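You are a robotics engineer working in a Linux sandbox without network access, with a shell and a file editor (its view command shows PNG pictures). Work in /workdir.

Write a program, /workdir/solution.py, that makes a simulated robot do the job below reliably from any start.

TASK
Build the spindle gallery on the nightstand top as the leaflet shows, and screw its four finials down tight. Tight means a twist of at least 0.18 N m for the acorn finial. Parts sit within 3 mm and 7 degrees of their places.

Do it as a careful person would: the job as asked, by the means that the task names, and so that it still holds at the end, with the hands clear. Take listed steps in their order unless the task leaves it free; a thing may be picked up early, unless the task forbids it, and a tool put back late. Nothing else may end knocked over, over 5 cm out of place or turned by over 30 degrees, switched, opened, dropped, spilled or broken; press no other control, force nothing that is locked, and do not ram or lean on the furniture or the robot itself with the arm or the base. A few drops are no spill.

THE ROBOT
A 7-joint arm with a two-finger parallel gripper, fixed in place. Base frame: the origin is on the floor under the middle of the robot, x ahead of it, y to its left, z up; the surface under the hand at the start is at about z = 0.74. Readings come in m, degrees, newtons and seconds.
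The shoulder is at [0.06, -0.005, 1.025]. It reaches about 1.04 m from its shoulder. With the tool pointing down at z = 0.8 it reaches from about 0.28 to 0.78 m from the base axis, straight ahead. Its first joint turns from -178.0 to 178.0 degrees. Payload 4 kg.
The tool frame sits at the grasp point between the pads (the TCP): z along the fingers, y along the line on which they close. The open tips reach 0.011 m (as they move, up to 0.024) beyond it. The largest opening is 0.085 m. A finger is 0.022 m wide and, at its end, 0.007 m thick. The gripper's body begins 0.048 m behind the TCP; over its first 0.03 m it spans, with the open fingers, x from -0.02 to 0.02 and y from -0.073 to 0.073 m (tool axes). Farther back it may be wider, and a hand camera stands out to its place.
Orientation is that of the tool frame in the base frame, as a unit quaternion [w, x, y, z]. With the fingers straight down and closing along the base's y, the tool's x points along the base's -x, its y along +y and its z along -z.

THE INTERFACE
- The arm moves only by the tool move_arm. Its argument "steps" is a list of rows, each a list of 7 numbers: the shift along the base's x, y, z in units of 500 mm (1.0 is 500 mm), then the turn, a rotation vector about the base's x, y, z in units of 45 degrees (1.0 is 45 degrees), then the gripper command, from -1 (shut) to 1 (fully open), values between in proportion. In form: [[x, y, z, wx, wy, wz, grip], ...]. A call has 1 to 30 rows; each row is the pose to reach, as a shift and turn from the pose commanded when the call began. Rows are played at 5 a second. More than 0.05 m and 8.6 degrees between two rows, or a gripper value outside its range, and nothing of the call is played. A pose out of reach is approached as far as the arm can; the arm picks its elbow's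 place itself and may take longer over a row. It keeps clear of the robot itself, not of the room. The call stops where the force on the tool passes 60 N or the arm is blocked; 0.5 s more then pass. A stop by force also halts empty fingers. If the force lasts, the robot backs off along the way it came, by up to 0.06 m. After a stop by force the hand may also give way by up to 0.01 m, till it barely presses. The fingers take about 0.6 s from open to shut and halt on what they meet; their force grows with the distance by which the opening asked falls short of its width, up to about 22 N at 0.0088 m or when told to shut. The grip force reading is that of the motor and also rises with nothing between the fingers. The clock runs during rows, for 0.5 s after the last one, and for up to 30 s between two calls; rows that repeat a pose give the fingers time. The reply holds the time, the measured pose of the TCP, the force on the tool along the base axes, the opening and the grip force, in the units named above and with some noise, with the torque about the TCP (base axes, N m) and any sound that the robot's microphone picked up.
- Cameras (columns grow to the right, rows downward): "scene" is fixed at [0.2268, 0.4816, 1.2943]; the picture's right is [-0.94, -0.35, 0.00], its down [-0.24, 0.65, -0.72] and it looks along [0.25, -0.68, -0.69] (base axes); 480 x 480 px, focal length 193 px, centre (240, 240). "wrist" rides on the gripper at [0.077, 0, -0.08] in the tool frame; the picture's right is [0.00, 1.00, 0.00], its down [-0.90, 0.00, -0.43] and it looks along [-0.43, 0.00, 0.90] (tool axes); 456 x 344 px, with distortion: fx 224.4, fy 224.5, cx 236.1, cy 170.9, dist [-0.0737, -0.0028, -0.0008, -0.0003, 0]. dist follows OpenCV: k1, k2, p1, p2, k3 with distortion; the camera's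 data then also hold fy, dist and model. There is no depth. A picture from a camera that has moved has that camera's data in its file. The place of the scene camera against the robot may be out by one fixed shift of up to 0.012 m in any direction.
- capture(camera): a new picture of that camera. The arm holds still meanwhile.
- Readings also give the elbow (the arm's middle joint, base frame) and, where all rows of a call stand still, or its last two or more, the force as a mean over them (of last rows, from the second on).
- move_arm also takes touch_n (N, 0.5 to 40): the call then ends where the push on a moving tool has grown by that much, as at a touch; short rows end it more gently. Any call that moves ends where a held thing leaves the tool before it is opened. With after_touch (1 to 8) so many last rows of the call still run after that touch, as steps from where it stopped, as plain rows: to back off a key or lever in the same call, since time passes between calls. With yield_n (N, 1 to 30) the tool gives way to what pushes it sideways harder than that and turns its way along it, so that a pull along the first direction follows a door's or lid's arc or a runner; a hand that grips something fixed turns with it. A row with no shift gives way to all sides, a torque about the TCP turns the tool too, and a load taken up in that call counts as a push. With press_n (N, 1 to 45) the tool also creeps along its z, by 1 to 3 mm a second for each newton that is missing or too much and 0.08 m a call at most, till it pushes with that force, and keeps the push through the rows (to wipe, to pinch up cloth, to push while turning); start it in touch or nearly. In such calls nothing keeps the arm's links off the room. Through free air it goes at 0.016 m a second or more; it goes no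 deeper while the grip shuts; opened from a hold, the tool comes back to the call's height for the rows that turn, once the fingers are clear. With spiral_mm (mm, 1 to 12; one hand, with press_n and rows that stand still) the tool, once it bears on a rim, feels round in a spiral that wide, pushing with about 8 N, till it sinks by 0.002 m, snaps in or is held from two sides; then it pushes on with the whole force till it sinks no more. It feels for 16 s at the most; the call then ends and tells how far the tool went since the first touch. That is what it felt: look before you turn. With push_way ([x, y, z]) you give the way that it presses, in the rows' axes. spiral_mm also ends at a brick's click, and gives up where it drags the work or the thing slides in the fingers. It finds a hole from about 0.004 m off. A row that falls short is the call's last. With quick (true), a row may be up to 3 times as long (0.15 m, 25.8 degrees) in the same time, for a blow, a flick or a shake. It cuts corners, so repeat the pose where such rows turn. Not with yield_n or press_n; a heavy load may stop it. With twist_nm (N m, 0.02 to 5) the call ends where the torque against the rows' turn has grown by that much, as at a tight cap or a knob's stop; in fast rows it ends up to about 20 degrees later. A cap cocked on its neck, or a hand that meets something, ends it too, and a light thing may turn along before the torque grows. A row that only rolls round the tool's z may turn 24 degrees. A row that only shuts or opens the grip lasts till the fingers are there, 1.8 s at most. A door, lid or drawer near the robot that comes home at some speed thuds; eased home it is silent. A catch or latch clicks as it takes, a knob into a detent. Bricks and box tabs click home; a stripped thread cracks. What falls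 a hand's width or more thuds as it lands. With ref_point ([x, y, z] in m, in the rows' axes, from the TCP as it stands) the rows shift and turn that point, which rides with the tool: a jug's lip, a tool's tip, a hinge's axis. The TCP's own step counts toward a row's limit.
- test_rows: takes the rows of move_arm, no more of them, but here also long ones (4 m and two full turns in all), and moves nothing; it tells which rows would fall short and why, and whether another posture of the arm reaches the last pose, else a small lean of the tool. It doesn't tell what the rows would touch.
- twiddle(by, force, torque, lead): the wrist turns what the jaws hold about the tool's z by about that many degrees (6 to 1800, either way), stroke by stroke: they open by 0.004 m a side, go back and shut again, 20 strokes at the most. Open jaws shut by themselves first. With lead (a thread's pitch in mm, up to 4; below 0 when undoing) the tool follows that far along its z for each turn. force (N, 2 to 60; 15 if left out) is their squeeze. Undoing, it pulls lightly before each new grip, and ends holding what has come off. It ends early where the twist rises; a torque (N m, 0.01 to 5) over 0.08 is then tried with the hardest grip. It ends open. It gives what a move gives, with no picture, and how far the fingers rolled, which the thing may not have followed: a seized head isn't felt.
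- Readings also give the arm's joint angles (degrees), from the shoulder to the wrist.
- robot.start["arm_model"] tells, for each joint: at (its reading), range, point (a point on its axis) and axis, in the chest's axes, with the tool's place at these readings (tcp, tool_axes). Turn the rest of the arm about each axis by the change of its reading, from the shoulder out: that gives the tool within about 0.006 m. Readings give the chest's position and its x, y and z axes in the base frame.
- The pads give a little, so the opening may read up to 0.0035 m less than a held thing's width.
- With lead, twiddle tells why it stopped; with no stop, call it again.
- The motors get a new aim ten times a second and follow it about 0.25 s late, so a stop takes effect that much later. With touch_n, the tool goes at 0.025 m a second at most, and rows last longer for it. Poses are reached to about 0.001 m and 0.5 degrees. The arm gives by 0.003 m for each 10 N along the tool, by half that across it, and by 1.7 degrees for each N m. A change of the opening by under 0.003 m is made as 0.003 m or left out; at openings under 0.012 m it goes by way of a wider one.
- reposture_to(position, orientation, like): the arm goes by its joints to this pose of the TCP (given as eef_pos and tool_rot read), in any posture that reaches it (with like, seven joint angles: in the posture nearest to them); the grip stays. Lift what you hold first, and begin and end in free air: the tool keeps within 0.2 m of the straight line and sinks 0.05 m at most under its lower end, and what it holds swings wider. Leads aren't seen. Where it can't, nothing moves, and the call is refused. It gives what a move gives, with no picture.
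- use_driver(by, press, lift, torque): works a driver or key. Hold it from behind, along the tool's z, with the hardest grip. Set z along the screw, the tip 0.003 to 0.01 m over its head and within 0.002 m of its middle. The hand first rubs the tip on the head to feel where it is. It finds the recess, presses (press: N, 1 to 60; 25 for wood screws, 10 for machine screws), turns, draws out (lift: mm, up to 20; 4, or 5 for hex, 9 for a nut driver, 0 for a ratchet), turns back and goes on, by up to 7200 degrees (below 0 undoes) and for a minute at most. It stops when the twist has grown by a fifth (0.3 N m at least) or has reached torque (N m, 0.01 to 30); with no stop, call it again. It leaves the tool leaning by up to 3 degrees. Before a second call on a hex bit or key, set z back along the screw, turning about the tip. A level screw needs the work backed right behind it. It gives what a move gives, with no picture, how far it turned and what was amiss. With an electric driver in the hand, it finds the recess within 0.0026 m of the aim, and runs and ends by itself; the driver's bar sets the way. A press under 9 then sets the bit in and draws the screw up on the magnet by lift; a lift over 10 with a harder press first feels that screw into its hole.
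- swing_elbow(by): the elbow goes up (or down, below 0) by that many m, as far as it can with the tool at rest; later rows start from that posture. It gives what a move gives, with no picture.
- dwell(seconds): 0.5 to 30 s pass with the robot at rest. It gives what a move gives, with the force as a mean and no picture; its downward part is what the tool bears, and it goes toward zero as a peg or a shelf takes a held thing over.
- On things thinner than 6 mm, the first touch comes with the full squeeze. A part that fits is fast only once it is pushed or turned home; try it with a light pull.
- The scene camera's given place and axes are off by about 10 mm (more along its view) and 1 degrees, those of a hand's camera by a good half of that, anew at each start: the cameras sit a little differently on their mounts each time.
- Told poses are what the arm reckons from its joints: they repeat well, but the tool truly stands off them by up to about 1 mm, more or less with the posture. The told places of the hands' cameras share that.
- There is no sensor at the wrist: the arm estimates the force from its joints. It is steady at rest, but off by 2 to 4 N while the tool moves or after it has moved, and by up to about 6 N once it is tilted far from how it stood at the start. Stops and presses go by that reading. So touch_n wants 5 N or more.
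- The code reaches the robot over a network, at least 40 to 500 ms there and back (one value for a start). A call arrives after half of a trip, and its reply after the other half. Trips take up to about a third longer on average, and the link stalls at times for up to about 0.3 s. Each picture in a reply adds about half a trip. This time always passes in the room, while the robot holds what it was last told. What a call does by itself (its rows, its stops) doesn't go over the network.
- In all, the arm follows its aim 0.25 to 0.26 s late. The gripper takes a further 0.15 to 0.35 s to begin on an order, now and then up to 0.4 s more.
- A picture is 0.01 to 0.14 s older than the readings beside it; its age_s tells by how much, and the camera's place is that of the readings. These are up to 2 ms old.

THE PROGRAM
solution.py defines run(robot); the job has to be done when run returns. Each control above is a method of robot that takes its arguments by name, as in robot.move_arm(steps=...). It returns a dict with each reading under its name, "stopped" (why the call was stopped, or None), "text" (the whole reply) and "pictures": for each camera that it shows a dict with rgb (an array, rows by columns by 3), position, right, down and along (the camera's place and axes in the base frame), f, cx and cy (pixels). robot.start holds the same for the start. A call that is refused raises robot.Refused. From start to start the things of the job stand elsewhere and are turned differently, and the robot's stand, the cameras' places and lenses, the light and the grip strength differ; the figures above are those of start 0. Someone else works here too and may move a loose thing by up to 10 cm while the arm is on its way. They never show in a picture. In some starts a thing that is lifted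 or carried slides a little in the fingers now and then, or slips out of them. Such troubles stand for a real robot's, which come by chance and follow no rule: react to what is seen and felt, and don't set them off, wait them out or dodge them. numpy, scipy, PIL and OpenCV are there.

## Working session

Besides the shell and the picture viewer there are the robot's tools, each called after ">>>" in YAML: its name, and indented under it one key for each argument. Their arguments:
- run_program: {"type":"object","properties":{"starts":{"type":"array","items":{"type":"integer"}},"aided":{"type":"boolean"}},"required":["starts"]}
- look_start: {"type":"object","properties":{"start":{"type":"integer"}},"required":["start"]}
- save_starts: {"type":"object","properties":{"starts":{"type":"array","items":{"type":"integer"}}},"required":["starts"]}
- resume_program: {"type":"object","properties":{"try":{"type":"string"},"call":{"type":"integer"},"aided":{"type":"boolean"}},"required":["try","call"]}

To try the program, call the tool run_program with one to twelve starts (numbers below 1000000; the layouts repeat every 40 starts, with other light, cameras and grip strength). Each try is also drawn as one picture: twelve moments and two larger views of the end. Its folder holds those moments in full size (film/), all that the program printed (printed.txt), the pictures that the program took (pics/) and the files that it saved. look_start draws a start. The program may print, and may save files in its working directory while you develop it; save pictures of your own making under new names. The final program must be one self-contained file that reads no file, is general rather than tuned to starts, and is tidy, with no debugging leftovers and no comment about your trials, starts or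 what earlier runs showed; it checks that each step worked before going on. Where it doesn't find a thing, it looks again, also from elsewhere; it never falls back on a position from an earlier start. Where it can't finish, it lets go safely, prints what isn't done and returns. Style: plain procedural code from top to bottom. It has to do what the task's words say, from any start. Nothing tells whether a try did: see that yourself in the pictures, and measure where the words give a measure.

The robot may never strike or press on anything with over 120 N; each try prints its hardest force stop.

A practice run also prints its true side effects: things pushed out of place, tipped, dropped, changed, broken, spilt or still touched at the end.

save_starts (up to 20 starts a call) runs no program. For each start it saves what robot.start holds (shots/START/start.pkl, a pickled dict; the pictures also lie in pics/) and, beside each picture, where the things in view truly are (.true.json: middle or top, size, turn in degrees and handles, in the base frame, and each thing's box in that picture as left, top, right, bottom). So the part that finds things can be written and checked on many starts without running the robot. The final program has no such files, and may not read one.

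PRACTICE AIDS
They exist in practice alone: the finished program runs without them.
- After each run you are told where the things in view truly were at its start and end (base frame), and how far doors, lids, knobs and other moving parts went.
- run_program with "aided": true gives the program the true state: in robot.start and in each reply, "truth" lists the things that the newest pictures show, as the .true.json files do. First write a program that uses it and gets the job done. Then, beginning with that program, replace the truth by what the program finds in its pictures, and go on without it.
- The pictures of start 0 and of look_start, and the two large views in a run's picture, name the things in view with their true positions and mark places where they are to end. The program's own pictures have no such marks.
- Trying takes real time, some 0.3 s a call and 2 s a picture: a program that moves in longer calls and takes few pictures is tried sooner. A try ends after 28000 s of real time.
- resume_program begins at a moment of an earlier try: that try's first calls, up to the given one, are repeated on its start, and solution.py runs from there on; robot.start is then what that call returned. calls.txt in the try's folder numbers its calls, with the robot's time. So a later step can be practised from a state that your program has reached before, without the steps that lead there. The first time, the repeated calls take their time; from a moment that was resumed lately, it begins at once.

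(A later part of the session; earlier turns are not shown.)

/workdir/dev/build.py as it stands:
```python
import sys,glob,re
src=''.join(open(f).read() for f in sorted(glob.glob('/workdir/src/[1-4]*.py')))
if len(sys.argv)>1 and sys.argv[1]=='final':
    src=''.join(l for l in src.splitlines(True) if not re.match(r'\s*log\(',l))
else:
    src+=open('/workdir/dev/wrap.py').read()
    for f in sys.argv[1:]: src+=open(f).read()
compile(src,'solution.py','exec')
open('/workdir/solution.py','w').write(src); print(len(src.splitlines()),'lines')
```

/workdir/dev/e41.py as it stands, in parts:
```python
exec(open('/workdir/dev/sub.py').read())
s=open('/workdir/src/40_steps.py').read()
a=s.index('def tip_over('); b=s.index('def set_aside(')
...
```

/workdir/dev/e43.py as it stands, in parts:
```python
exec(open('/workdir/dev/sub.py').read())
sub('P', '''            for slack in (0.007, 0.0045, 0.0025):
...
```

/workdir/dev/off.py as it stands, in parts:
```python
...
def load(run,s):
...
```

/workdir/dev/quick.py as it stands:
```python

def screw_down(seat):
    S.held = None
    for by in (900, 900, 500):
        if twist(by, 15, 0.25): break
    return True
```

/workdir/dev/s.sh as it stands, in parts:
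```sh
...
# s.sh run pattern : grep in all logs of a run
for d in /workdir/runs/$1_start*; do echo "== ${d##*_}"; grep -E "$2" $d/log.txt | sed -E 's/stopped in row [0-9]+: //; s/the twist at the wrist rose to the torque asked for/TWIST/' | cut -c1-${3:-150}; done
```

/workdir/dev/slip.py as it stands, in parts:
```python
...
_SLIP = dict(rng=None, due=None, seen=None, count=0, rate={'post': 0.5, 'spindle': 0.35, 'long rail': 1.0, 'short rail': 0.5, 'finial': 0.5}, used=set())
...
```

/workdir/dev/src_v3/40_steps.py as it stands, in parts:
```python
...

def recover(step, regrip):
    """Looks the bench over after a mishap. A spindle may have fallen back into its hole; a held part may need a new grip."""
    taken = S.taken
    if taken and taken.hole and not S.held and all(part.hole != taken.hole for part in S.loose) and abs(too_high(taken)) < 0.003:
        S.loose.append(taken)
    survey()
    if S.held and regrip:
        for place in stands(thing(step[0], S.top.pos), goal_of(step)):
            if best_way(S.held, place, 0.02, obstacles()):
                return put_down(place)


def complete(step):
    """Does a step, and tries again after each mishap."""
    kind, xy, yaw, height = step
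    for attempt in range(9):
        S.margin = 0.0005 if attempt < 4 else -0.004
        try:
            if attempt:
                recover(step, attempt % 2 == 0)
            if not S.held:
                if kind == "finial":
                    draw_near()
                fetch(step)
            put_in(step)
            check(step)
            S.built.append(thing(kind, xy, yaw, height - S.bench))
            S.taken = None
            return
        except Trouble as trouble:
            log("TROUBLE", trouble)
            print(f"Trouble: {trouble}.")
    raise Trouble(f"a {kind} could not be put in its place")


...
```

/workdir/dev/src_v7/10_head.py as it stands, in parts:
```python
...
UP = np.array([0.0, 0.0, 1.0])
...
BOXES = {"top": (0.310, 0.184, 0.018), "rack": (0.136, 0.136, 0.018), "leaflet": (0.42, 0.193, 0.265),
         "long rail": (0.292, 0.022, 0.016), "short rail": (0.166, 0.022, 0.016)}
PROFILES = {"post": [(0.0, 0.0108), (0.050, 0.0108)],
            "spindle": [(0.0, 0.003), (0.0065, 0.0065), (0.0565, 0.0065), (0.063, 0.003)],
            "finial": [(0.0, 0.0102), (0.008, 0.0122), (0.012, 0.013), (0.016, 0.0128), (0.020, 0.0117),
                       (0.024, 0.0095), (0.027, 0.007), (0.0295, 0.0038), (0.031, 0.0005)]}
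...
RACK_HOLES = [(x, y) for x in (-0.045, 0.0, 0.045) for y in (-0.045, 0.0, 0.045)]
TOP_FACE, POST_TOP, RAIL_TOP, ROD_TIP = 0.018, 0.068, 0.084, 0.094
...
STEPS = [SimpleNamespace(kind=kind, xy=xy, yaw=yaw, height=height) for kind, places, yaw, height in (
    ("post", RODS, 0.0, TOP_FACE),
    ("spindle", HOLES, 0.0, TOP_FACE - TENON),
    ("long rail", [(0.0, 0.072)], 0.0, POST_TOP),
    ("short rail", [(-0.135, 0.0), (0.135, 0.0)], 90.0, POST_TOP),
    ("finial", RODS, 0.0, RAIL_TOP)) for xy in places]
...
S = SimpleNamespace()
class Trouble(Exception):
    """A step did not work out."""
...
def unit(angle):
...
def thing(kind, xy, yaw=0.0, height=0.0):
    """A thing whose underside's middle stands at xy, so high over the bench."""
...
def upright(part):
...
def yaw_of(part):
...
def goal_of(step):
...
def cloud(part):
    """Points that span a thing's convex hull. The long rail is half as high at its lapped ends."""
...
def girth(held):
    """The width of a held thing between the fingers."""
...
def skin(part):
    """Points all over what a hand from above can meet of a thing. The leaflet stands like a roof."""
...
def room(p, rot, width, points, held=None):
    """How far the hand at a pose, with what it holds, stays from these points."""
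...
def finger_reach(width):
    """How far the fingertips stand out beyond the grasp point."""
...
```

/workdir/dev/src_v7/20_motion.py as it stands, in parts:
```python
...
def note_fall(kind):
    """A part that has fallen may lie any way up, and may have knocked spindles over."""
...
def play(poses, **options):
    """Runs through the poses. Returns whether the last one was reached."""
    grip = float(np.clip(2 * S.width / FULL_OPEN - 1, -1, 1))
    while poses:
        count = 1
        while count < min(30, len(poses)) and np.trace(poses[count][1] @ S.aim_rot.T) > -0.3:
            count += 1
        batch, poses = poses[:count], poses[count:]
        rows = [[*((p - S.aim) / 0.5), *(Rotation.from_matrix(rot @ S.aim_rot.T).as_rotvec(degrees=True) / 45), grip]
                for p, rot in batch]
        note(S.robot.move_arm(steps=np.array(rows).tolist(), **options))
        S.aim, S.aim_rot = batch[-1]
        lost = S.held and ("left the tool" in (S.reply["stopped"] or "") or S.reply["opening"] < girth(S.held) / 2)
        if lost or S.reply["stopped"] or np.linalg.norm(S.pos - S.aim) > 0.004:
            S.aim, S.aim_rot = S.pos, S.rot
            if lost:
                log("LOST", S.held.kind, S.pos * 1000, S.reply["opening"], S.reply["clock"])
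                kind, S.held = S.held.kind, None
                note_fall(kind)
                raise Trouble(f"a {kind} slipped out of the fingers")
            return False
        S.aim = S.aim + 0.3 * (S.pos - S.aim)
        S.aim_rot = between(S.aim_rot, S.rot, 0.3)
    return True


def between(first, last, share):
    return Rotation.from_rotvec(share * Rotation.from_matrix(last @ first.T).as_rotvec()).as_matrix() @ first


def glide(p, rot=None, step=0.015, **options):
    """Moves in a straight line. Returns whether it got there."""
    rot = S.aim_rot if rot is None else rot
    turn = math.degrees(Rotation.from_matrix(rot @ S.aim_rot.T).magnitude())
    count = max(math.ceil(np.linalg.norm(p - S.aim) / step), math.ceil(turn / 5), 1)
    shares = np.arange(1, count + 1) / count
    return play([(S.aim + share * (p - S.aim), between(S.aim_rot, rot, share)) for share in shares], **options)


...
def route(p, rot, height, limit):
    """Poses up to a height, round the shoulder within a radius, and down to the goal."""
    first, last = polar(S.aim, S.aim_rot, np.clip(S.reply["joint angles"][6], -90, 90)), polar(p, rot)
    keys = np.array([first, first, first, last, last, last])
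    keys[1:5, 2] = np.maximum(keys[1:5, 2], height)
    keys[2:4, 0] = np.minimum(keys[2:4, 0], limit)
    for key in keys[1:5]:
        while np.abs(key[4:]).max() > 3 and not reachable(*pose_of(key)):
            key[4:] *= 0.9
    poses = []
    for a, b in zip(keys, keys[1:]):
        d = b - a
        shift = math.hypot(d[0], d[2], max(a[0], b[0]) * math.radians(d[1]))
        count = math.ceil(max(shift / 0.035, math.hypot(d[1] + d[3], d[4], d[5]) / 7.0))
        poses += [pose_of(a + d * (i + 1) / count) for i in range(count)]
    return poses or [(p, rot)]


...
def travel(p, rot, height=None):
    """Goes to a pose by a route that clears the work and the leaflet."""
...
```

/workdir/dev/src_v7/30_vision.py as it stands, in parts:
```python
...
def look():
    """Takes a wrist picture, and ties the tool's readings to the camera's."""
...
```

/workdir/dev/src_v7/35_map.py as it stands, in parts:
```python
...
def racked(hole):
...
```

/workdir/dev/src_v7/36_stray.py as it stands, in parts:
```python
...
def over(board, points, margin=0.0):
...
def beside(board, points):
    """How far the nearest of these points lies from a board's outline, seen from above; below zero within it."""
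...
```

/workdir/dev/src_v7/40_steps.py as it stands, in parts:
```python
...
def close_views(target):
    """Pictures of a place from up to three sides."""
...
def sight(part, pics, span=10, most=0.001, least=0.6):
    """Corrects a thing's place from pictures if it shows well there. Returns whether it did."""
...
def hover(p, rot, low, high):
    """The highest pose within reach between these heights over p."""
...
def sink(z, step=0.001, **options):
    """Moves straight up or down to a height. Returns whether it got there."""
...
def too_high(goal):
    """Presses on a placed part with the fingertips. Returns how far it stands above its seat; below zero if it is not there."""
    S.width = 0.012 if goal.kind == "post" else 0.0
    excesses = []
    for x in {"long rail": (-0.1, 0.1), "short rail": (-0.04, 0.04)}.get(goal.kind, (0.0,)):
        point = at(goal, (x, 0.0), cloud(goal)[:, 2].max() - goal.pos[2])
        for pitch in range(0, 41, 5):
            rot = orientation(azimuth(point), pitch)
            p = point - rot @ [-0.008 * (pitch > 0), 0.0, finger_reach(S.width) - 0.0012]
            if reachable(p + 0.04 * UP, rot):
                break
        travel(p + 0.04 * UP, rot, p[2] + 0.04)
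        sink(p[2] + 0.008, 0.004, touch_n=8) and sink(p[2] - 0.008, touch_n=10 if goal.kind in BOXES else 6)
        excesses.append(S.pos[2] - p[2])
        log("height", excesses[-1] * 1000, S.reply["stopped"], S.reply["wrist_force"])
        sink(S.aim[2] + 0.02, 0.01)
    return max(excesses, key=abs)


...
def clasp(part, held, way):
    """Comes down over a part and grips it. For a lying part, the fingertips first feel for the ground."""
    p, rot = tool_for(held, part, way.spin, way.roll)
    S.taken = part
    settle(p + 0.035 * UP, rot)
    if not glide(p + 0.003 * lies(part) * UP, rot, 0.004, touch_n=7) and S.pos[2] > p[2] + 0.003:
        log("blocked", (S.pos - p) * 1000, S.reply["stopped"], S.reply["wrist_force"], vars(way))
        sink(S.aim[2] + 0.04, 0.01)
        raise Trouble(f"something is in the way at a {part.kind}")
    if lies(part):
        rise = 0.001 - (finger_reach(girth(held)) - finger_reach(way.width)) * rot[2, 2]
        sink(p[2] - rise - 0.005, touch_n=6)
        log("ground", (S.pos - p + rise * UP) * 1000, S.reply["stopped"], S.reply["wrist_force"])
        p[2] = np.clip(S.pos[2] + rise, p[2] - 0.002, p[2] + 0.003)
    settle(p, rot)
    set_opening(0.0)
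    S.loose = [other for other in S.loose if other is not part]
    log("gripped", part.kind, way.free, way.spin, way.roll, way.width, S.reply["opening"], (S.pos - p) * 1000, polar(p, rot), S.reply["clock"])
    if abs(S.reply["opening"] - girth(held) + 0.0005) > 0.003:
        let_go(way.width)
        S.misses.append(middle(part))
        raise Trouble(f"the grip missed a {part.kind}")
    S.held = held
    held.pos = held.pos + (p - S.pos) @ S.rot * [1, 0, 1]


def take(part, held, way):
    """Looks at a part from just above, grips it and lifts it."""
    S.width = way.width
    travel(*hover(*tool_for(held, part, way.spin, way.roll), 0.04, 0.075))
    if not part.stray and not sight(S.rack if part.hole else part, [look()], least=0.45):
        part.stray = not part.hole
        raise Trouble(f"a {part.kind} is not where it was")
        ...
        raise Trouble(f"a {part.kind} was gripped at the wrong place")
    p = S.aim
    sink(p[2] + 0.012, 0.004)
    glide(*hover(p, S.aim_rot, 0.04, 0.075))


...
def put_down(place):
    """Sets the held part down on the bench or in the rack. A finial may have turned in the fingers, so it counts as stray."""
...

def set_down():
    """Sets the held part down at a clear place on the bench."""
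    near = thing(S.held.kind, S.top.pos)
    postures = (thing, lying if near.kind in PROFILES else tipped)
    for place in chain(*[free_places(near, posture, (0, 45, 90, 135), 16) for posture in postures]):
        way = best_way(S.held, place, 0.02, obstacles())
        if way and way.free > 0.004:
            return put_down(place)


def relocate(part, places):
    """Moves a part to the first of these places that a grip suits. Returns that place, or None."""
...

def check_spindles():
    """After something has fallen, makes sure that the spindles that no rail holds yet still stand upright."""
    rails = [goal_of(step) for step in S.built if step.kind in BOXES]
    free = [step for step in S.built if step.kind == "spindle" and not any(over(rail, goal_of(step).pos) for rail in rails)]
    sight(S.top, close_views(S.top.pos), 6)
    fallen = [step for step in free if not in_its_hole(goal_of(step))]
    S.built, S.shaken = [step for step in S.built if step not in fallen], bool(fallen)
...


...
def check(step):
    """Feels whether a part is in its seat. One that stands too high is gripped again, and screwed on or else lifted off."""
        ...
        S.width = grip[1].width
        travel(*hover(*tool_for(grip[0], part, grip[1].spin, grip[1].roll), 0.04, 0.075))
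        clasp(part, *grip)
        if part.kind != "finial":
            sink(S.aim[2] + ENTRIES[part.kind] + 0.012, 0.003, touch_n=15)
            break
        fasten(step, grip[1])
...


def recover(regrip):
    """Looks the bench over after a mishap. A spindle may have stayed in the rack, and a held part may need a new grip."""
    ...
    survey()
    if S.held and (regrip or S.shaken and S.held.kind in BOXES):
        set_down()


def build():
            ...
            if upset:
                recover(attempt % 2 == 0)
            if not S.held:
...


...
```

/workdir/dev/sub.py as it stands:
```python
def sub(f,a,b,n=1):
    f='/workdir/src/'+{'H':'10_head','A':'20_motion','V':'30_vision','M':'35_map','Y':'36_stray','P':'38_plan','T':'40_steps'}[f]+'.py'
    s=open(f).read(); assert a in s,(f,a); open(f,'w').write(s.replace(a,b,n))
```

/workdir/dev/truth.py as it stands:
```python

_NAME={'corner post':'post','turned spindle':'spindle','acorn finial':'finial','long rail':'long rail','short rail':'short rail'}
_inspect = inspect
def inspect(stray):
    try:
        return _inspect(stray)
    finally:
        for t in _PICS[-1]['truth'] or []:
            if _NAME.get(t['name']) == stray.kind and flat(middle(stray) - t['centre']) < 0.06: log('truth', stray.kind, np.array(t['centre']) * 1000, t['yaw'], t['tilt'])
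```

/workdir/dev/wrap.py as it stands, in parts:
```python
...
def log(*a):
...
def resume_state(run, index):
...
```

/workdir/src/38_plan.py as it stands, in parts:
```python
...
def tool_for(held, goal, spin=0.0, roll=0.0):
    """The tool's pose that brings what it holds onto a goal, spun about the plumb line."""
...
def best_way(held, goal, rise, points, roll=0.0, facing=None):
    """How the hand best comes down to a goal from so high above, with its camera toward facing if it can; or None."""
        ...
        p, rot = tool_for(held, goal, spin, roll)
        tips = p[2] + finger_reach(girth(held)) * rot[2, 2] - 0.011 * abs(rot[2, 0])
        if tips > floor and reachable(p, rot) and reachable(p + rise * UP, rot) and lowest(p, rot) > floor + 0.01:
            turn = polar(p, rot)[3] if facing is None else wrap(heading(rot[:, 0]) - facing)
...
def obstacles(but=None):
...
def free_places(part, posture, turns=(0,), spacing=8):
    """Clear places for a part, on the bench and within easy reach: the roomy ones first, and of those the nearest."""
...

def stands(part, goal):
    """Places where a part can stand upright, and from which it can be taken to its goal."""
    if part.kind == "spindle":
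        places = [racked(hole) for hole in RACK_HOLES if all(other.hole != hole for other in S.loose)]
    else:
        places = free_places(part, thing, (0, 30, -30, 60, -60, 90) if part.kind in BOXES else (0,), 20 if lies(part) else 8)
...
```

```bash
cd /workdir; cat > dev/e50.py <<'E'
exec(open('/workdir/dev/sub.py').read())
sub('A', '''        if lost or S.reply["stopped"] or np.linalg.norm(S.pos - S.aim) > 0.004:
''', '''        short = np.linalg.norm(S.pos - S.aim) > 0.004 or poses and angle_between(S.rot, S.aim_rot) > 3
        if lost or short or S.reply["stopped"]:
''')
sub('A', '''        while count < min(30, len(poses)) and np.trace(poses[count][1] @ S.aim_rot.T) > -0.3:''',
 '''        while count < min(30, len(poses)) and angle_between(S.aim_rot, poses[count][1]) < 130:''')
sub('A', '''def between(first, last, share):''', '''def angle_between(first, last):
    return math.degrees(Rotation.from_matrix(last @ first.T).magnitude())


def between(first, last, share):''')
sub('A', '''    turn = math.degrees(Rotation.from_matrix(rot @ S.aim_rot.T).magnitude())
    count = max(math.ceil(np.linalg.norm(p - S.aim) / step), math.ceil(turn / 5), 1)
''', '''    count = max(math.ceil(np.linalg.norm(p - S.aim) / step), math.ceil(angle_between(S.aim_rot, rot) / 5), 1)
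''')
sub('A', "math.hypot(d[1] + d[3], d[4], d[5]) / 7.0", "math.hypot(abs(d[1] + d[3]) + abs(d[5]), d[4]) / 7.0")
sub('P', '''        tips = p[2] + finger_reach(girth(held)) * rot[2, 2] - 0.011 * abs(rot[2, 0])
        if tips > floor and''', '''        tips = p[2] + finger_reach(girth(held)) * rot[2, 2] - 0.011 * abs(rot[2, 0]) + 0.0025 * (held is S.held)
        if tips > floor and''')
sub('T', '''    S.held = held
    held.pos = held.pos + (p - S.pos) @ S.rot * [1, 0, 1]
''', '''    S.held, held.stray = held, part.stray
    held.pos = held.pos + (p - S.pos) @ S.rot * [1, 0, 1]


def draw_out(part):
    """Draws a gripped part along its length until no rail of the gallery is over it."""
    roof = np.vstack([np.zeros((0, 3)), *(skin(goal_of(step)) for step in S.built if step.kind in BOXES)])
    for size in sorted(0.01 * np.arange(-7, 8), key=abs):
        p = S.aim + size * unit(yaw_of(part))
        if all(room(p + up * UP, S.aim_rot, girth(S.held), roof, S.held) > 0.001 for up in np.arange(0.01, 0.08, 0.01)):
            log("draw out", size)
            return size and glide(p + 0.003 * UP, step=0.003, touch_n=10)
''')
sub('T', '''    p = S.aim
    sink(p[2] + 0.012, 0.004)
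''', '''    if part.stray:
        draw_out(part)
    p = S.aim
    sink(p[2] + 0.012, 0.004)
''')
sub('T', '''def set_down():
    """Sets the held part down at a clear place on the bench."""
    near = thing(S.held.kind, S.top.pos)
    postures = (thing, lying if near.kind in PROFILES else tipped)
    for place in chain(*[free_places(near, posture, (0, 45, 90, 135), 16) for posture in postures]):
        way = best_way(S.held, place, 0.02, obstacles())
        if way and way.free > 0.004:
            return put_down(place)
''', '''def set_down():
    """Sets the held part down in the rack or at a clear place on the bench."""
    near, turns = thing(S.held.kind, S.top.pos), (0, 45, 90, 135)
    standing = free_holes() if near.kind == "spindle" else free_places(near, thing, turns, 16)
    for place in chain(standing, free_places(near, lying if near.kind in PROFILES else tipped, turns, 16)):
        way = best_way(S.held, place, 0.02, obstacles())
        if way and way.free > 0.004:
            place.stray = place.stray or S.held.stray and near.kind in BOXES
            return put_down(place)
    raise Trouble(f"there is no place to set a {near.kind} down")
''')
sub('P', '''def stands(part, goal):
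    """Places where a part can stand upright, and from which it can be taken to its goal."""
    if part.kind == "spindle":
        places = [racked(hole) for hole in RACK_HOLES if all(other.hole != hole for other in S.loose)]
''', '''def free_holes():
    return [racked(hole) for hole in RACK_HOLES if all(other.hole != hole for other in S.loose)]


def stands(part, goal):
    """Places where a part can stand upright, and from which it can be taken to its goal."""
    if part.kind == "spindle":
        places = free_holes()
''')
sub('T', '''def check_spindles():
    """After something has fallen, makes sure that the spindles that no rail holds yet still stand upright."""
    rails = [goal_of(step) for step in S.built if step.kind in BOXES]
    free = [step for step in S.built if step.kind == "spindle" and not any(over(rail, goal_of(step).pos) for rail in rails)]
    sight(S.top, close_views(S.top.pos), 6)
''', '''def check_gallery():
    """After something has fallen, makes sure that the rails are still seated, and that the other spindles stand upright."""
    sight(S.top, close_views(S.top.pos), 6)
    rails = [step for step in S.built if step.kind in BOXES]
    for rail in reversed(rails):
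        S.built.remove(rail)
        check(rail)
        S.built.append(rail)
    spindles = [step for step in S.built if step.kind == "spindle"]
    free = [step for step in spindles if not any(over(goal_of(rail), goal_of(step).pos) for rail in rails)]
''')
sub('T', "check_spindles()", "check_gallery()")
sub('T', '''        travel(*hover(*tool_for(grip[0], part, grip[1].spin, grip[1].roll), 0.04, 0.075))
        clasp(part, *grip)
''', '''        travel(*hover(*tool_for(grip[0], part, grip[1].spin, grip[1].roll), 0.04, 0.075))
        if part.kind in BOXES:
            sight(part, [look()], least=0.45)
        clasp(part, *grip)
''')
sub('T', '''def recover(regrip):''', '''def recover(step, regrip):''')
sub('T', '''    if S.held and (regrip or S.shaken and S.held.kind in BOXES):''', '''    if S.held and (regrip or S.held.stray or S.held.kind != step.kind or S.shaken and S.held.kind in BOXES):''')
sub('T', "recover(attempt % 2 == 0)", "recover(step, attempt % 2 == 0)")
E
python3 dev/e50.py; cat src/30_vision.py | sed -n 1,175p
```

```text
# ---------------------------------------------------------------- pictures

def look():
    """Takes a wrist picture, and ties the tool's readings to the camera's."""
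    pic = picture(S.robot.capture(camera="wrist")["pictures"]["wrist"], S.reply["opening"])
    S.offsets.append(pic.tool_pos - S.reply["eef_pos"])
    bias = np.median(S.offsets[-7:], axis=0)
    S.bias, S.aim, S.pos, S.rot = bias, S.aim + bias - S.bias, pic.tool_pos, pic.tool_rot
    return pic


def picture(raw, opening):
    u, _, vt = np.linalg.svd(np.c_[raw["right"], raw["down"], raw["along"]])
    pic = SimpleNamespace(raw=raw, rgb=raw["rgb"].astype(np.float32), axes=u @ vt, opening=opening, blind=None)
    pic.tool_rot = pic.axes @ CAMERA_AXES.T
    pic.tool_pos = raw["position"] - pic.tool_rot @ CAMERA_PLACE
    logs = np.log(cv2.GaussianBlur(pic.rgb, (0, 0), 0.8) + 6.0)
    pic.light, pic.tint = logs[..., 1], logs[..., ::2] - logs[..., 1:2]
    return pic


def camera(pic):
    """The camera's true place and axes, with the error of its mount taken out."""
    return pic.raw["position"] + pic.axes @ S.mount[:3], pic.axes @ Rotation.from_rotvec(S.mount[3:]).as_matrix()


def project(pic, points):
    place, axes = camera(pic)
    d = (np.asarray(points) - place) @ axes
    depth = np.maximum(d[..., 2], 1e-3)
    x, y = np.clip(d[..., 0] / depth, -1.5, 1.5), np.clip(d[..., 1] / depth, -1.5, 1.5)
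    k1, k2, p1, p2, k3 = pic.raw["dist"]
    r = np.minimum(x * x + y * y, 2.6)
    gain = 1 + r * (k1 + r * (k2 + r * k3))
    x, y = x * gain + 2 * p1 * x * y + p2 * (r + 2 * x * x), y * gain + p1 * (r + 2 * y * y) + 2 * p2 * x * y
    return np.stack([pic.raw["cx"] + pic.raw["f"] * x, pic.raw["cy"] + pic.raw["fy"] * y], axis=-1)


def unproject(pic, pixels, z):
    """Where the rays through these pixels meet the level z."""
    lens = np.array([[pic.raw["f"], 0, pic.raw["cx"]], [0, pic.raw["fy"], pic.raw["cy"]], [0, 0, 1.0]])
    xy = cv2.undistortPoints(np.array(pixels, float).reshape(-1, 1, 2), lens, np.array(pic.raw["dist"], float))[:, 0]
    place, axes = camera(pic)
    rays = np.c_[xy, np.ones(len(xy))] @ axes.T
    return place + rays * ((z - place[2]) / np.minimum(rays[:, 2:], -1e-3))


def sample(image, pixels, outside=0.0):
    pixels = pixels.astype(np.float32)
    return cv2.remap(image, pixels[..., 0], pixels[..., 1], cv2.INTER_LINEAR,
                     borderMode=cv2.BORDER_CONSTANT, borderValue=(outside,) * 3)


def outline(pic, points, spacing=3.0):
    """Points along the silhouette of a convex body, and their level outward normals."""
    place, _ = camera(pic)
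    shadow = (points[:, :2] - place[:2]) / np.maximum(place[2] - points[:, 2:], 0.005)
    order = cv2.convexHull(shadow.astype(np.float32), returnPoints=False).ravel()
    corners, ahead = points[order], points[np.roll(order, -1)]
    sides = shadow[np.roll(order, -1)] - shadow[order]
    lengths = np.linalg.norm(sides, axis=1) + 1e-9
    ends = np.cumsum(lengths)
    marks = np.linspace(0, ends[-1], int(np.clip(ends[-1] * pic.raw["f"] / spacing, 16, 400)), endpoint=False)
    side = np.searchsorted(ends, marks, side="right")
    share = (1 - (ends[side] - marks) / lengths[side])[:, None]
    normals = np.c_[sides[:, 1], -sides[:, 0], np.zeros(len(sides))] / lengths[:, None]
    return corners[side] * (1 - share) + ahead[side] * share, normals[side]


def covered(pic, bodies):
    """The pixels that these convex bodies fill."""
    mask = np.zeros(pic.rgb.shape[:2], np.uint8)
    for points in bodies:
        cv2.fillPoly(mask, [np.round(project(pic, outline(pic, points)[0])).astype(np.int32)], 1)
    return mask.astype(np.float32)


def blind(pic):
    """The pixels that the gripper hides."""
    if pic.blind is None:
        mask = np.zeros(pic.rgb.shape[:2], np.uint8)
        for low, high in hand_boxes(pic.opening):
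            corners = np.array(list(product((low[0], high[0]), (low[1], high[1]), (max(low[2], -0.09), high[2]))))
            pixels = project(pic, pic.tool_pos + corners @ pic.tool_rot.T)
            cv2.fillConvexPoly(mask, cv2.convexHull(np.round(pixels).astype(np.int32)), 1)
        pic.blind = cv2.dilate(mask, np.ones((7, 7), np.uint8)).astype(np.float32)
    return pic.blind


def known(but=None):
    """All things whose places are known."""
    return [part for part in [S.top, S.rack, S.leaflet, *S.loose, *map(goal_of, S.built)] if part and part is not but]


def hidden(pic, but=None):
    """The pixels filled by the gripper, by what it holds and by all things but one."""
    things = [part for part in known(but) if part.kind != "leaflet"]
    things += [carried(S.held, pic.tool_pos, pic.tool_rot)] if S.held and but is not S.held else []
    return np.maximum(blind(pic), covered(pic, [cloud(part) for part in things]))


def tints(pic, pixels):
    """How much redder and how much bluer than the bench the picture is at these pixels."""
    tint = sample(pic.tint, pixels) - S.bench_tint
    return tint[..., 0], tint[..., 1]


def crossings(pic, points, normals, span):
    """Pixels across an outline at each of its points, half a pixel apart; and a pixel's size there."""
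    pixel = 0.0005 / np.linalg.norm(project(pic, points + 0.0005 * normals) - project(pic, points), axis=1).clip(1e-3)
    steps = np.arange(-2 * span - 7, 2 * span + 8)
    return project(pic, points[:, None] + normals[:, None] * (pixel[:, None] * steps / 2)[..., None]), pixel


def window(values, first, last):
    """For each place along the crossings, the mean of the samples from first to last beside it."""
    return np.mean([values[:, 7 + i:values.shape[1] - 7 + i] for i in range(first, last + 1)], axis=0)


def wood_edges(pic, pixels, clear):
    """The sample at which wood gives way to the bench on each crossing, and whether it does."""
    red, blue = tints(pic, pixels)
    inner, outer = window(red, -6, -1), window(red, 1, 6)
    plain = (window(red, 4, 7) < 0.4 * inner + 0.01) & (window(red, 4, 7) < 0.1) & (window(blue, 4, 7) < 0.1)
    nearness = 1 - 0.3 * np.abs(np.linspace(-1, 1, inner.shape[1]))
    score = np.where(plain & clear & (inner - outer > 0.08), inner - outer, 0.0) * nearness
    best = score.argmax(axis=1)
    colours = sample(pic.rgb, pixels)[np.arange(len(best))[:, None], best[:, None] + np.arange(15)]
    wood, bench = colours[:, :3].mean(axis=1), colours[:, -3:].mean(axis=1)
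    contrast = wood - bench
    share = ((colours[:, 2:-2] - bench[:, None]) * contrast[:, None]).sum(axis=2) / ((contrast ** 2).sum(axis=1)[:, None] + 1.0)
    return best + share.clip(-0.1, 1.1).sum(axis=1) - 5.5, score.max(axis=1) > 0


def face_edges(pic, pixels, clear):
    """The sample at which a bright wooden face first falls off on each crossing, and whether it does."""
    light = sample(pic.rgb, pixels)[..., 0]
    inner = window(light, -7, -4)
    fall = (window(light, -3, -1) - window(light, 1, 3)) / (inner + 6.0)
    peak = (fall >= np.roll(fall, 1, axis=1)) & (fall >= np.roll(fall, -1, axis=1)) & (fall > 0.09)
    valid = peak & clear & (window(tints(pic, pixels)[0], -7, -4) > 0.12) & (inner > 0.75 * np.median(inner[:, 0]))
    valid[:, [0, -1]] = False
    best = valid.argmax(axis=1).clip(1, None)
    before, crest, after = fall[np.arange(len(best))[:, None], best[:, None] + np.arange(-1, 2)].T
    return best + ((after - before) / (2 * (2 * crest - before - after) + 1e-6)).clip(-1, 1), valid.any(axis=1)


def fit(part, pics, span=8):
    """Shifts and turns a thing until its outline lies on the edges in the pictures: for a board, that of its face.

    Returns the share of the visible outline that matches, and how uncertain the place is.
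    """
    board = part.kind in ("top", "rack")
    masks = [hidden(pic, part) for pic in pics]
    for reach in (span, max(span // 2, 2), 2, 2):
        rows, values, weights, visible = [], [], [], 0
        for pic, mask in zip(pics, masks):
            points, normals = outline(pic, cloud(part)[1::2] if board else cloud(part))
            pixels, pixel = crossings(pic, points, normals, reach)
            clear = window(sample(mask, pixels, 1.0), -7, 7) == 0
            place, found = wood_edges(pic, pixels, clear)
            if board:
                side_shows = ((camera(pic)[0] - points) * normals).sum(axis=1) > 0.004
                rim, seen = face_edges(pic, pixels, clear)
                place, found = np.where(side_shows, rim, place), np.where(side_shows, 0.4 * seen, found)
            arm = np.cross(points - part.pos, normals)[:, 2] * (part.kind in BOXES)
            rows.append(np.c_[normals[:, :2], arm])
            values.append((place / 2 - reach) * pixel)
            weights.append(found / pixel)
            visible += clear[:, 2 * reach].sum()
        rows, values, weights = np.vstack(rows), np.concatenate(values), np.concatenate(weights)
        if np.count_nonzero(weights) < 8:
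            return 0.0, 1.0
```

```bash
cd /workdir; cat > dev/e51.py <<'E'
exec(open('/workdir/dev/sub.py').read())
s=open('/workdir/src/40_steps.py').read()
a=s.index('def draw_out'); b=s.index('def take(')
s=s[:a]+'''def draw_out(part):
    """Draws a gripped part along its length until no rail of the gallery is over it."""
    rails = [goal_of(step) for step in S.built if step.kind in BOXES]
    for pull in np.outer(sorted(0.01 * np.arange(-7, 8), key=abs), unit(yaw_of(part))):
        if all(beside(rail, skin(part) + pull) > 0.002 for rail in rails):
            log("draw out", pull * 1000)
            glide(S.aim + pull + 0.003 * UP, step=0.003, touch_n=10)
            return


'''+s[b:]
open('/workdir/src/40_steps.py','w').write(s)
sub('T','''    if part.stray:
        draw_out(part)
''','''    if part.stray and cloud(part)[:, 2].max() < S.bench + POST_TOP:
        draw_out(part)
''')
sub('T','''        way = best_way(S.held, place, 0.02, obstacles())
        if way and way.free > 0.004:
            place.stray = place.stray or S.held.stray and near.kind in BOXES
''','''        place.stray = place.stray or S.held.stray and near.kind in BOXES
        way = best_way(S.held, place, 0.02, obstacles())
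        if way and way.free > 0.004:
''')
E
python3 dev/e51.py; dev/mkr.sh 056_start134 130 "short rail"; grep -n "^90[4-8] " runs/056_start134/calls.txt; python3 - <<'E'
import pickle
P=pickle.load(open('/workdir/runs/056_start134/pics.pkl','rb'))
for i in (129,130,131,145,146): print(i,P[i]['call'],len(P[i]['state']['built']),[(q.kind,q.stray) for q in P[i]['state']['loose']])
P=pickle.load(open('/workdir/runs/056_start126/pics.pkl','rb'))
for i in (179,180,182): print(i,P[i]['call'],len(P[i]['state']['built']),[(q.kind,q.stray) for q in P[i]['state']['loose']])
E
```

```text
1892 lines
904:904 2219.1 s move_arm
905:905 2222.8 s move_arm
906:906 2225.2 s move_arm
907:907 2230.5 s move_arm
908:908 2230.9 s capture
129 894 14 [('short rail', False), ('finial', False), ('finial', False), ('finial', False), ('finial', False), ('short rail', False)]
130 902 14 [('short rail', False), ('finial', False), ('finial', False), ('finial', False), ('finial', False)]
131 908 14 [('short rail', False), ('finial', False), ('finial', False), ('finial', False), ('finial', False)]
145 948 14 [('short rail', False), ('finial', False), ('finial', False), ('finial', False), ('finial', False), ('short rail', False)]
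146 951 14 [('short rail', False), ('finial', False), ('finial', False), ('finial', False), ('finial', False), ('short rail', False)]
179 811 11 [('long rail', False), ('short rail', False), ('short rail', False), ('finial', False), ('finial', False), ('finial', False), ('finial', False), ('spindle', np.True_)]
180 825 12 [('long rail', False), ('short rail', False), ('short rail', False), ('finial', False), ('finial', False), ('finial', False), ('finial', False)]
182 830 12 [('long rail', False), ('short rail', False), ('short rail', False), ('finial', False), ('finial', False), ('finial', False), ('finial', False)]
```

>>> resume_program:
  try: "056_start134"
  call: 906
  aided: true

```text
start 134: the program ran to its end; ended at 3066 s after 334 calls; force stops 0; side effects: none; picture: runs/057_start134/film.png
truly, at the start (base frame, m): nightstand top middle [0.525, 0.216, 0.787], turned -82.0 degrees; corner post middle [0.405, -0.251, 0.765], turned -21.0 degrees; corner post middle [0.37, -0.189, 0.765], turned 144.0 degrees; corner post middle [0.712, -0.164, 0.765], turned 13.0 degrees; corner post middle [0.611, -0.012, 0.765], turned 20.0 degrees; turned spindle middle [0.395, 0.43, 0.783], turned -90.0 degrees; turned spindle middle [0.44, 0.475, 0.783], turned -90.0 degrees; turned spindle middle [0.44, 0.43, 0.783], turned -90.0 degrees; turned spindle middle [0.485, 0.52, 0.783], turned -90.0 degrees; turned spindle middle [0.485, 0.475, 0.783], turned -90.0 degrees; turned spindle middle [0.485, 0.43, 0.783], turned -90.0 degrees; long rail middle [0.353, 0.25, 0.748], turned 103.0 degrees; short rail middle [0.456, -0.008, 0.748], turned 9.0 degrees; short rail middle [0.491, -0.098, 0.748], turned 16.0 degrees; acorn finial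 middle [0.32, -0.025, 0.755], turned -43.0 degrees; acorn finial middle [0.479, -0.236, 0.755], turned 41.0 degrees
truly, at the end (base frame, m): nightstand top middle [0.525, 0.216, 0.787], turned -82.0 degrees; corner post middle [0.615, 0.092, 0.783], turned -27.0 degrees; corner post middle [0.579, 0.359, 0.783], turned -141.0 degrees; corner post middle [0.472, 0.072, 0.783], turned -60.0 degrees; corner post middle [0.436, 0.34, 0.783], turned 158.0 degrees; turned spindle middle [0.532, 0.353, 0.783], turned -97.0 degrees; turned spindle middle [0.597, 0.226, 0.783], turned -88.0 degrees; turned spindle middle [0.585, 0.315, 0.783], turned -82.0 degrees; turned spindle middle [0.591, 0.27, 0.783], turned -92.0 degrees; turned spindle middle [0.484, 0.347, 0.783], turned -28.0 degrees; turned spindle middle [0.603, 0.181, 0.783], turned -92.0 degrees; long rail middle [0.597, 0.226, 0.816], turned 98.0 degrees; short rail middle [0.544, 0.082, 0.816], turned 8.0 degrees; short rail middle [0.508, 0.35, 0.816], turned 7.0 degrees; acorn finial middle [0.32, -0.025, 0.755], turned -43.0 degrees; acorn finial middle [0.479, -0.236, 0.755], turned 41.0 degrees
Trouble: a spindle no longer stands in its hole.
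20 built; 1 troubles; [c334 p37] END 3066.1 cpu 23.8
```

```bash
cd /workdir; grep -E "draw out|put down|inspect|TROUBLE|height|seated" runs/057_start134/log.txt | sed -E 's/stopped in row [0-9]+: //' | cut -c1-150 | head -40; cat > dev/rr.py <<'E'

resume_state('056_start134', 145)
def after_resume():
    S.held = None; S.taken = None; S.misses = []; note_fall('short rail')
_SLIP['rng'] = random.Random(1)
for _k in _SLIP['rate']: _SLIP['rate'][_k] = 0
_check = check
def check(step):
    _check(step)
    if step is STEPS[15]:
        S.built.append(step); log('KIND DONE'); raise KeyboardInterrupt
_build = build
def build():
    try: _build()
    except KeyboardInterrupt: S.built = list(STEPS); S.tight = list(STEPS)
E
python3 dev/build.py dev/truth.py dev/quick.py dev/slip.py dev/rr.py
```

```text
[c13 p4] height 0.869 TOUCH (-1.1 -1.3 0.8)
[c17 p4] height 0.969 TOUCH (-1.6 -1.9 1.2)
[c29 p4] height 0.769 TOUCH (0 -0.5 1.8)
[c41 p4] height 0.869 TOUCH (-0.3 -1.5 0.3)
[c53 p4] height -8.63 None (-0.6 -2.9 1)
[c65 p4] height 0.669 TOUCH (-0.8 -0.9 1.1)
[c66 p4] TROUBLE a spindle no longer stands in its hole 
[c94 p17] inspect spindle [539.42 -33.41 746.54] 157.5 0.783 lying 3
[c104 p17] draw out [-0.  0.  0.]
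[c127 p18] put down spindle (-0.045 -0.045) [ 0.55 -0.04  1.71] [  0.54  54.01   0.79 -64.18  50.     0.  ] 0.00995 TOUCH
[c157 p21] height 1.08 TOUCH (0.1 -1.6 0.8)
[c165 p24] inspect short rail [520.72 140.79 766.04] 174.8 0.632  3
[c178 p25] draw out [-9.96  0.91  0.  ]
[c184 p25] put down short rail None [-0.15  0.41 -0.21] [  0.58  -3.39   0.77 148.17  -0.     0.  ] 0.0359 TOUCH
[c203 p30] height 0.81 TOUCH (-0.4 -0.7 0.1)
[c207 p30] height 0.81 TOUCH (-0.4 -1.8 -0.1)
[c219 p30] height 0.81 TOUCH (-0.7 -0.3 -0.9)
[c231 p30] height 0.81 TOUCH (-1.3 -0.8 0.3)
[c243 p30] height 1.11 TOUCH (-0.5 -1.5 -0.9)
[c255 p30] height 0.71 TOUCH (-0.7 -1 0.6)
[c280 p33] seated [0.02 0.1  2.94] TOUCH (-0.6 -2.1 -0.5)
[c283 p33] seated [0.32 0.1  2.84] TOUCH (-1 -2.1 -1)
[c286 p33] seated [0.42 0.1  2.84] TOUCH (-0.5 -2.2 -0.5)
[c289 p33] seated [ 0.32 -0.2   3.04] TOUCH (-1.1 -1.2 -1.3)
[c295 p33] height 0.956 TOUCH (-0.9 -1.3 0.4)
[c299 p33] height 0.756 TOUCH (-0.9 -2.4 0)
[c323 p37] seated [0.28 0.27 0.22] TOUCH (0.5 -3.2 1.2)
[c328 p37] height 0.876 TOUCH (0.1 -2.4 0.6)
[c332 p37] height 0.976 TOUCH (0.3 -1.6 0.2)
1890 lines
```

>>> resume_program:
  try: "056_start134"
  call: 948
  aided: true

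```text
start 134: the program ran to its end; ended at 5216 s after 953 calls; force stops 0; side effects: none; picture: runs/058_start134/film.png
truly, at the start (base frame, m): nightstand top middle [0.525, 0.216, 0.787], turned -82.0 degrees; corner post middle [0.405, -0.251, 0.765], turned -21.0 degrees; corner post middle [0.37, -0.189, 0.765], turned 144.0 degrees; corner post middle [0.712, -0.164, 0.765], turned 13.0 degrees; corner post middle [0.611, -0.012, 0.765], turned 20.0 degrees; turned spindle middle [0.395, 0.43, 0.783], turned -90.0 degrees; turned spindle middle [0.44, 0.475, 0.783], turned -90.0 degrees; turned spindle middle [0.44, 0.43, 0.783], turned -90.0 degrees; turned spindle middle [0.485, 0.52, 0.783], turned -90.0 degrees; turned spindle middle [0.485, 0.475, 0.783], turned -90.0 degrees; turned spindle middle [0.485, 0.43, 0.783], turned -90.0 degrees; long rail middle [0.353, 0.25, 0.748], turned 103.0 degrees; short rail middle [0.456, -0.008, 0.748], turned 9.0 degrees; short rail middle [0.491, -0.098, 0.748], turned 16.0 degrees; acorn finial middle [0.32, -0.025, 0.755], turned -43.0 degrees; acorn finial middle [0.479, -0.236, 0.755], turned 41.0 degrees
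truly, at the end (base frame, m): nightstand top middle [0.525, 0.216, 0.787], turned -82.0 degrees; corner post middle [0.615, 0.092, 0.783], turned -28.0 degrees; corner post middle [0.579, 0.359, 0.783], turned -141.0 degrees; corner post middle [0.472, 0.072, 0.783], turned -60.0 degrees; corner post middle [0.436, 0.34, 0.783], turned 158.0 degrees; turned spindle middle [0.531, 0.353, 0.783], turned -97.0 degrees; turned spindle middle [0.597, 0.225, 0.783], turned -88.0 degrees; turned spindle middle [0.585, 0.315, 0.783], turned -81.0 degrees; turned spindle middle [0.537, -0.036, 0.747], turned -111.0 degrees; turned spindle middle [0.609, 0.137, 0.783], turned -84.0 degrees; turned spindle middle [0.592, 0.27, 0.783], turned -92.0 degrees; turned spindle middle [0.52, 0.079, 0.783], turned -132.0 degrees; turned spindle middle [0.484, 0.346, 0.783], turned -28.0 degrees; turned spindle middle [0.602, 0.181, 0.783], turned -92.0 degrees; long rail middle [0.609, 0.228, 0.821], turned 103.0 degrees; short rail middle [0.593, -0.013, 0.748], turned -6.0 degrees
Trouble: a long rail is not in its place.
Trouble: a long rail is not where it seemed to be.
Trouble: a long rail is not where it seemed to be.
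Trouble: the grip missed a long rail.
Trouble: a long rail is not where it seemed to be.
Trouble: a long rail is not where it seemed to be.
Trouble: a long rail is not where it seemed to be.
Trouble: no long rail is to be found.
Trouble: no long rail is to be found.
Trouble: no long rail is to be found.
Trouble: no long rail is to be found.
Stopped: a long rail could not be put in its place.
Not done: the long rail at (0.0, 0.072) on the top.
Not done: the short rail at (-0.135, 0.0) on the top.
Not done: the short rail at (0.135, 0.0) on the top.
Not done: the finial at (-0.135, 0.072) on the top.
Not done: the finial at (0.135, 0.072) on the top.
Not done: the finial at (-0.135, -0.072) on the top.
Not done: the finial at (0.135, -0.072) on the top.
13 built; 11 troubles; [c953 p442] END 5215.6 cpu 1078.7
```

```bash
cd /workdir; python3 - <<'E'
import glob,re
rows=[]
for d in sorted(glob.glob('runs/*')):
    try: L=open(d+'/log.txt').read().split('\n')
    except: continue
    g=None
    for i,l in enumerate(L):
        if ' gripped ' in l: g=l; gi=i
        if ' LOST ' in l and 'INJECT' not in L[i-1] and g:
            try: t=float(l.split()[-1])-float(g.split()[-1])
            except: continue
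            m=re.search(r'LOST (.*?) \[(.*?)\]',l)
            stage='lined' if any('sight top' in x or 'probe' in x for x in L[gi:i]) else 'carry'
            rows.append((d[5:],m.group(1),round(t,1),m.group(2).split()[2],stage))
for r in rows: print(*r)
print(len(rows))
E
```

```text
020_start25 post 5.9 925.02 carry
020_start4 short rail 3.3 842. carry
024_start3 spindle 3.2 870.95 carry
029_start29 post 9.0 909.67 carry
029_start29 spindle 2.7 832.39 carry
029_start31 spindle 6.3 924.29 carry
031_start24 post 9.9 910.83 carry
033_start19 long rail 3.4 826.33 carry
033_start19 short rail 3.6 836.66 carry
033_start31 short rail 3.4 841.8 carry
034_start27 spindle 19.9 829.68 lined
047_start43 spindle 6.8 857.35 carry
047_start43 spindle 4.4 887.21 carry
047_start45 short rail 3.7 842.86 carry
047_start46 post 8.2 924.1 carry
047_start46 spindle 4.9 925.31 carry
047_start47 short rail 3.5 842.39 carry
047_start53 spindle 3.1 880.48 carry
048_start104 spindle 5.0 924.07 carry
048_start96 spindle 6.3 923.94 carry
048_start96 spindle 6.3 924.26 carry
048_start97 spindle 7.0 925.12 carry
048_start97 spindle 1.0 792.97 carry
048_start97 short rail 3.1 832.3 carry
048_start97 short rail 5.6 925.19 carry
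049_start61 spindle 5.5 911.8 carry
049_start61 spindle 5.5 925.81 carry
049_start62 post 33.5 845.83 lined
049_start63 short rail 3.1 829.52 carry
049_start64 post 8.3 925.71 carry
050_start104 spindle 6.3 925.54 carry
050_start116 post 4.3 926.05 carry
050_start116 post 7.2 924.86 carry
050_start116 spindle 6.7 841.53 carry
050_start116 spindle 23.5 836.71 lined
050_start117 spindle 2.7 868.12 carry
050_start118 long rail 2.9 823.14 carry
050_start118 short rail 3.0 841.14 carry
050_start118 short rail 3.0 841.13 carry
050_start121 spindle 1.7 797.91 carry
050_start121 spindle 4.6 924.19 carry
050_start121 spindle 6.2 925.16 carry
050_start121 short rail 2.8 830.1 carry
050_start122 spindle 6.5 924.63 carry
050_start95 post 7.2 924.37 carry
050_start95 post 13.7 909.28 lined
050_start97 spindle 5.8 925.08 carry
050_start97 long rail 2.9 826.98 carry
050_start97 short rail 5.0 925.26 carry
056_start126 post 10.4 909.92 carry
056_start126 spindle 6.1 925.09 carry
056_start126 spindle 388.6 1070.16 lined
056_start127 spindle 4.3 880.04 carry
056_start127 spindle 1.8 771.67 carry
056_start128 post 25.9 858.5 lined
056_start134 long rail 8.3 924.18 carry
056_start134 short rail 2.5 780.57 carry
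57
```

```bash
cd /workdir; grep -E "height" runs/058_start134/log.txt | head -3; cat > dev/e52.py <<'E'
exec(open('/workdir/dev/sub.py').read())
sub('T','    return max(excesses, key=abs)\n','    return max(excesses) if max(excesses) > 0.0025 else min(excesses)\n')
E
python3 dev/e52.py; cat >> dev/rr.py <<'E'
_recover = recover
_CNT=[0]
def recover(step, regrip):
    _CNT[0]+=1
    if _CNT[0]>4: raise KeyboardInterrupt
    _recover(step, regrip)
E
python3 dev/build.py dev/truth.py dev/quick.py dev/slip.py dev/rr.py
```

```text
[c14 p4] height 7.61 stopped in row 10: TOUCH (-0.3 -2 1.4)
[c18 p4] height -8.39 None (-0.4 -3 0.7)
1896 lines
```

>>> resume_program:
  try: "056_start134"
  call: 948
  aided: true

```text
start 134: the program ran to its end; ended at 3568 s after 413 calls; force stops 0; side effects: none; picture: runs/059_start134/film.png
truly, at the start (base frame, m): nightstand top middle [0.525, 0.216, 0.787], turned -82.0 degrees; corner post middle [0.405, -0.251, 0.765], turned -21.0 degrees; corner post middle [0.37, -0.189, 0.765], turned 144.0 degrees; corner post middle [0.712, -0.164, 0.765], turned 13.0 degrees; corner post middle [0.611, -0.012, 0.765], turned 20.0 degrees; turned spindle middle [0.395, 0.43, 0.783], turned -90.0 degrees; turned spindle middle [0.44, 0.475, 0.783], turned -90.0 degrees; turned spindle middle [0.44, 0.43, 0.783], turned -90.0 degrees; turned spindle middle [0.485, 0.52, 0.783], turned -90.0 degrees; turned spindle middle [0.485, 0.475, 0.783], turned -90.0 degrees; turned spindle middle [0.485, 0.43, 0.783], turned -90.0 degrees; long rail middle [0.353, 0.25, 0.748], turned 103.0 degrees; short rail middle [0.456, -0.008, 0.748], turned 9.0 degrees; short rail middle [0.491, -0.098, 0.748], turned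 16.0 degrees; acorn finial middle [0.32, -0.025, 0.755], turned -43.0 degrees; acorn finial middle [0.479, -0.236, 0.755], turned 41.0 degrees
truly, at the end (base frame, m): nightstand top middle [0.525, 0.216, 0.787], turned -82.0 degrees; corner post middle [0.615, 0.092, 0.783], turned -28.0 degrees; corner post middle [0.579, 0.359, 0.783], turned -141.0 degrees; corner post middle [0.472, 0.072, 0.783], turned -60.0 degrees; corner post middle [0.436, 0.34, 0.783], turned 158.0 degrees; turned spindle middle [0.531, 0.353, 0.783], turned -97.0 degrees; turned spindle middle [0.597, 0.226, 0.783], turned -88.0 degrees; turned spindle middle [0.585, 0.315, 0.783], turned -81.0 degrees; turned spindle middle [0.537, -0.036, 0.747], turned -111.0 degrees; turned spindle middle [0.609, 0.137, 0.783], turned -84.0 degrees; turned spindle middle [0.592, 0.27, 0.783], turned -92.0 degrees; turned spindle middle [0.52, 0.079, 0.783], turned -132.0 degrees; turned spindle middle [0.484, 0.346, 0.783], turned -28.0 degrees; turned spindle middle [0.602, 0.181, 0.783], turned -92.0 degrees; long rail middle [0.609, 0.228, 0.821], turned 103.0 degrees; short rail middle [0.593, -0.013, 0.748], turned -6.0 degrees
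Trouble: something is in the way at a long rail.
Trouble: a long rail is not where it seemed to be.
Trouble: a long rail is not where it seemed to be.
Trouble: the grip missed a long rail.
Trouble: a long rail is not where it seemed to be.
20 built; 5 troubles; [c413 p185] END 3568.2 cpu 444.5
```

```bash
cd /workdir; grep -E "sight|blocked|found|inspect|truth long" runs/059_start134/log.txt | head -20 | cut -c1-200; cat dev/off.py | head -50
```

```text
[c4 p1] sight short rail 0.917 0.285 [-0.9  -0.48] 0.28
[c11 p4] sight top 1 0.132 [-0.53 -0.31] -0.297
[c21 p5] sight long rail 0 1000.0 [0. 0.] 0
[c23 p5] blocked [ 0.89 -0.04  9.08] stopped in row 9: TOUCH (-1.2 -1.7 0.6) {'worth': np.float64(0.007556504636945194), 'free': np.float64(0.01568773175076621), 'spin': 180, 'roll': 0, 'width': np.fl
[c44 p15] truth long rail [609. 228. 821.] 103.0 8
[c78 p31] truth long rail [609. 228. 821.] 103.0 8
[c112 p47] found long rail [622.32 238.39 798.43] 0.267  stray
[c112 p47] truth long rail [609. 228. 821.] 103.0 8
[c119 p50] inspect long rail [619.12 231.19 787.74] 97.3 0.182  3
[c119 p50] truth long rail [609. 228. 821.] 103.0 8
[c139 p60] truth long rail [609. 228. 821.] 103.0 8
[c173 p76] truth long rail [609. 228. 821.] 103.0 8
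[c207 p92] found long rail [616.82 307.99 790.62] 0.245  stray
[c207 p92] truth long rail [609. 228. 821.] 103.0 8
[c214 p95] inspect long rail [606.02 306.79 748.04] 96.2 0.0799  3
[c234 p105] truth long rail [609. 228. 821.] 103.0 8
[c268 p121] truth long rail [609. 228. 821.] 103.0 8
[c302 p137] found long rail [632.12 197.89 787.74] 0.264  stray
[c302 p137] truth long rail [609. 228. 821.] 103.0 8
[c309 p140] inspect long rail [618.52 185.89 816.43] 108.9 0.326  3
import pickle,glob,sys,time
for f in sorted(glob.glob('/workdir/src/[1-4]*.py')): exec(compile(open(f).read(),f,'exec'))
np.set_printoptions(precision=2,suppress=True,linewidth=220)
def load(run,s):
    L=pickle.load(open(f'/workdir/runs/{run}_start{s}/log.pkl','rb'))
    P=[]
    for l in L:
        if 'dist' in l[1]:
            p=picture(l[1],l[2]['opening']); p.name=l[0]; p.truth=l[3]; P.append(p)
    T={(t['name'],tuple(t['centre'])):t for l in L for t in l[3] or []}
    S.top=S.rack=S.leaflet=S.held=None; S.loose,S.built=[],[]; S.upper,S.fore,S.hand,S.reach=0.4208,0.3145,0.3095,0.7273; S.mount=np.zeros(6); S.bench=0.74; S.shoulder=np.array([0.06,0,1.025])
    return P,list(T.values())
def calib(P):
    top=next(t for t in (spot_top(p) for p in P if p.name=='outer') if t is not None)
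    sg=[]
    for p in P:
        if p.name=='cal':
            seen=sight_holes(p,top)
            if seen: sg.append((p,seen)); e=adjust_mount(sg,top)
    learn_bench_tint([p for p,_ in sg],top)
    return top,sg,e
def log(*a): pass
_C={}
def pics_of(run):
    if run not in _C: _C[run]=pickle.load(open(glob.glob(f'/workdir/runs/{run}/pics.pkl')[0],'rb'))
    return _C[run]
def get(run,i,state=None):
    import copy
    L=pics_of(run); e=L[i]; raw=dict(e['raw']); raw['rgb']=cv2.imdecode(raw['png'],1)
    S.clutter=np.zeros((601,601),"u1"); S.margin=0.0005; S.dropped=[]; vars(S).update(copy.deepcopy(L[i if state is None else state]["state"])); S.built=[q if hasattr(q,'xy') else STEPS[n] for n,q in enumerate(S.built)]; p=picture(raw,e['opening']); p.truth=e['truth']; return p
def draw(p,things=(),sc=2,gam=0.8,label=''):
    im=cv2.resize((255*(p.rgb[...,::-1]/255)**gam).astype('u1'),None,fx=sc,fy=sc,interpolation=cv2.INTER_CUBIC)
    for t in things:
        for u in project(p,outline(p,cloud(t))[0]): cv2.circle(im,tuple(int(round(v)) for v in np.clip((u+0.5)*sc-0.5,-9,9999)),1,(255,0,255),-1)
    cv2.putText(im,label,(3,14),0,0.5,(0,0,255),1)
    return im
def sheet(ims,nc,out='/workdir/dev/o.png'):
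    H=max(i.shape[0] for i in ims);W=max(i.shape[1] for i in ims)
    ims=[cv2.copyMakeBorder(i,0,H-i.shape[0],0,W-i.shape[1],0) for i in ims]
    while len(ims)%nc: ims.append(ims[0]*0)
    cv2.imwrite(out,np.vstack([np.hstack(ims[i:i+nc]) for i in range(0,len(ims),nc)]))
```

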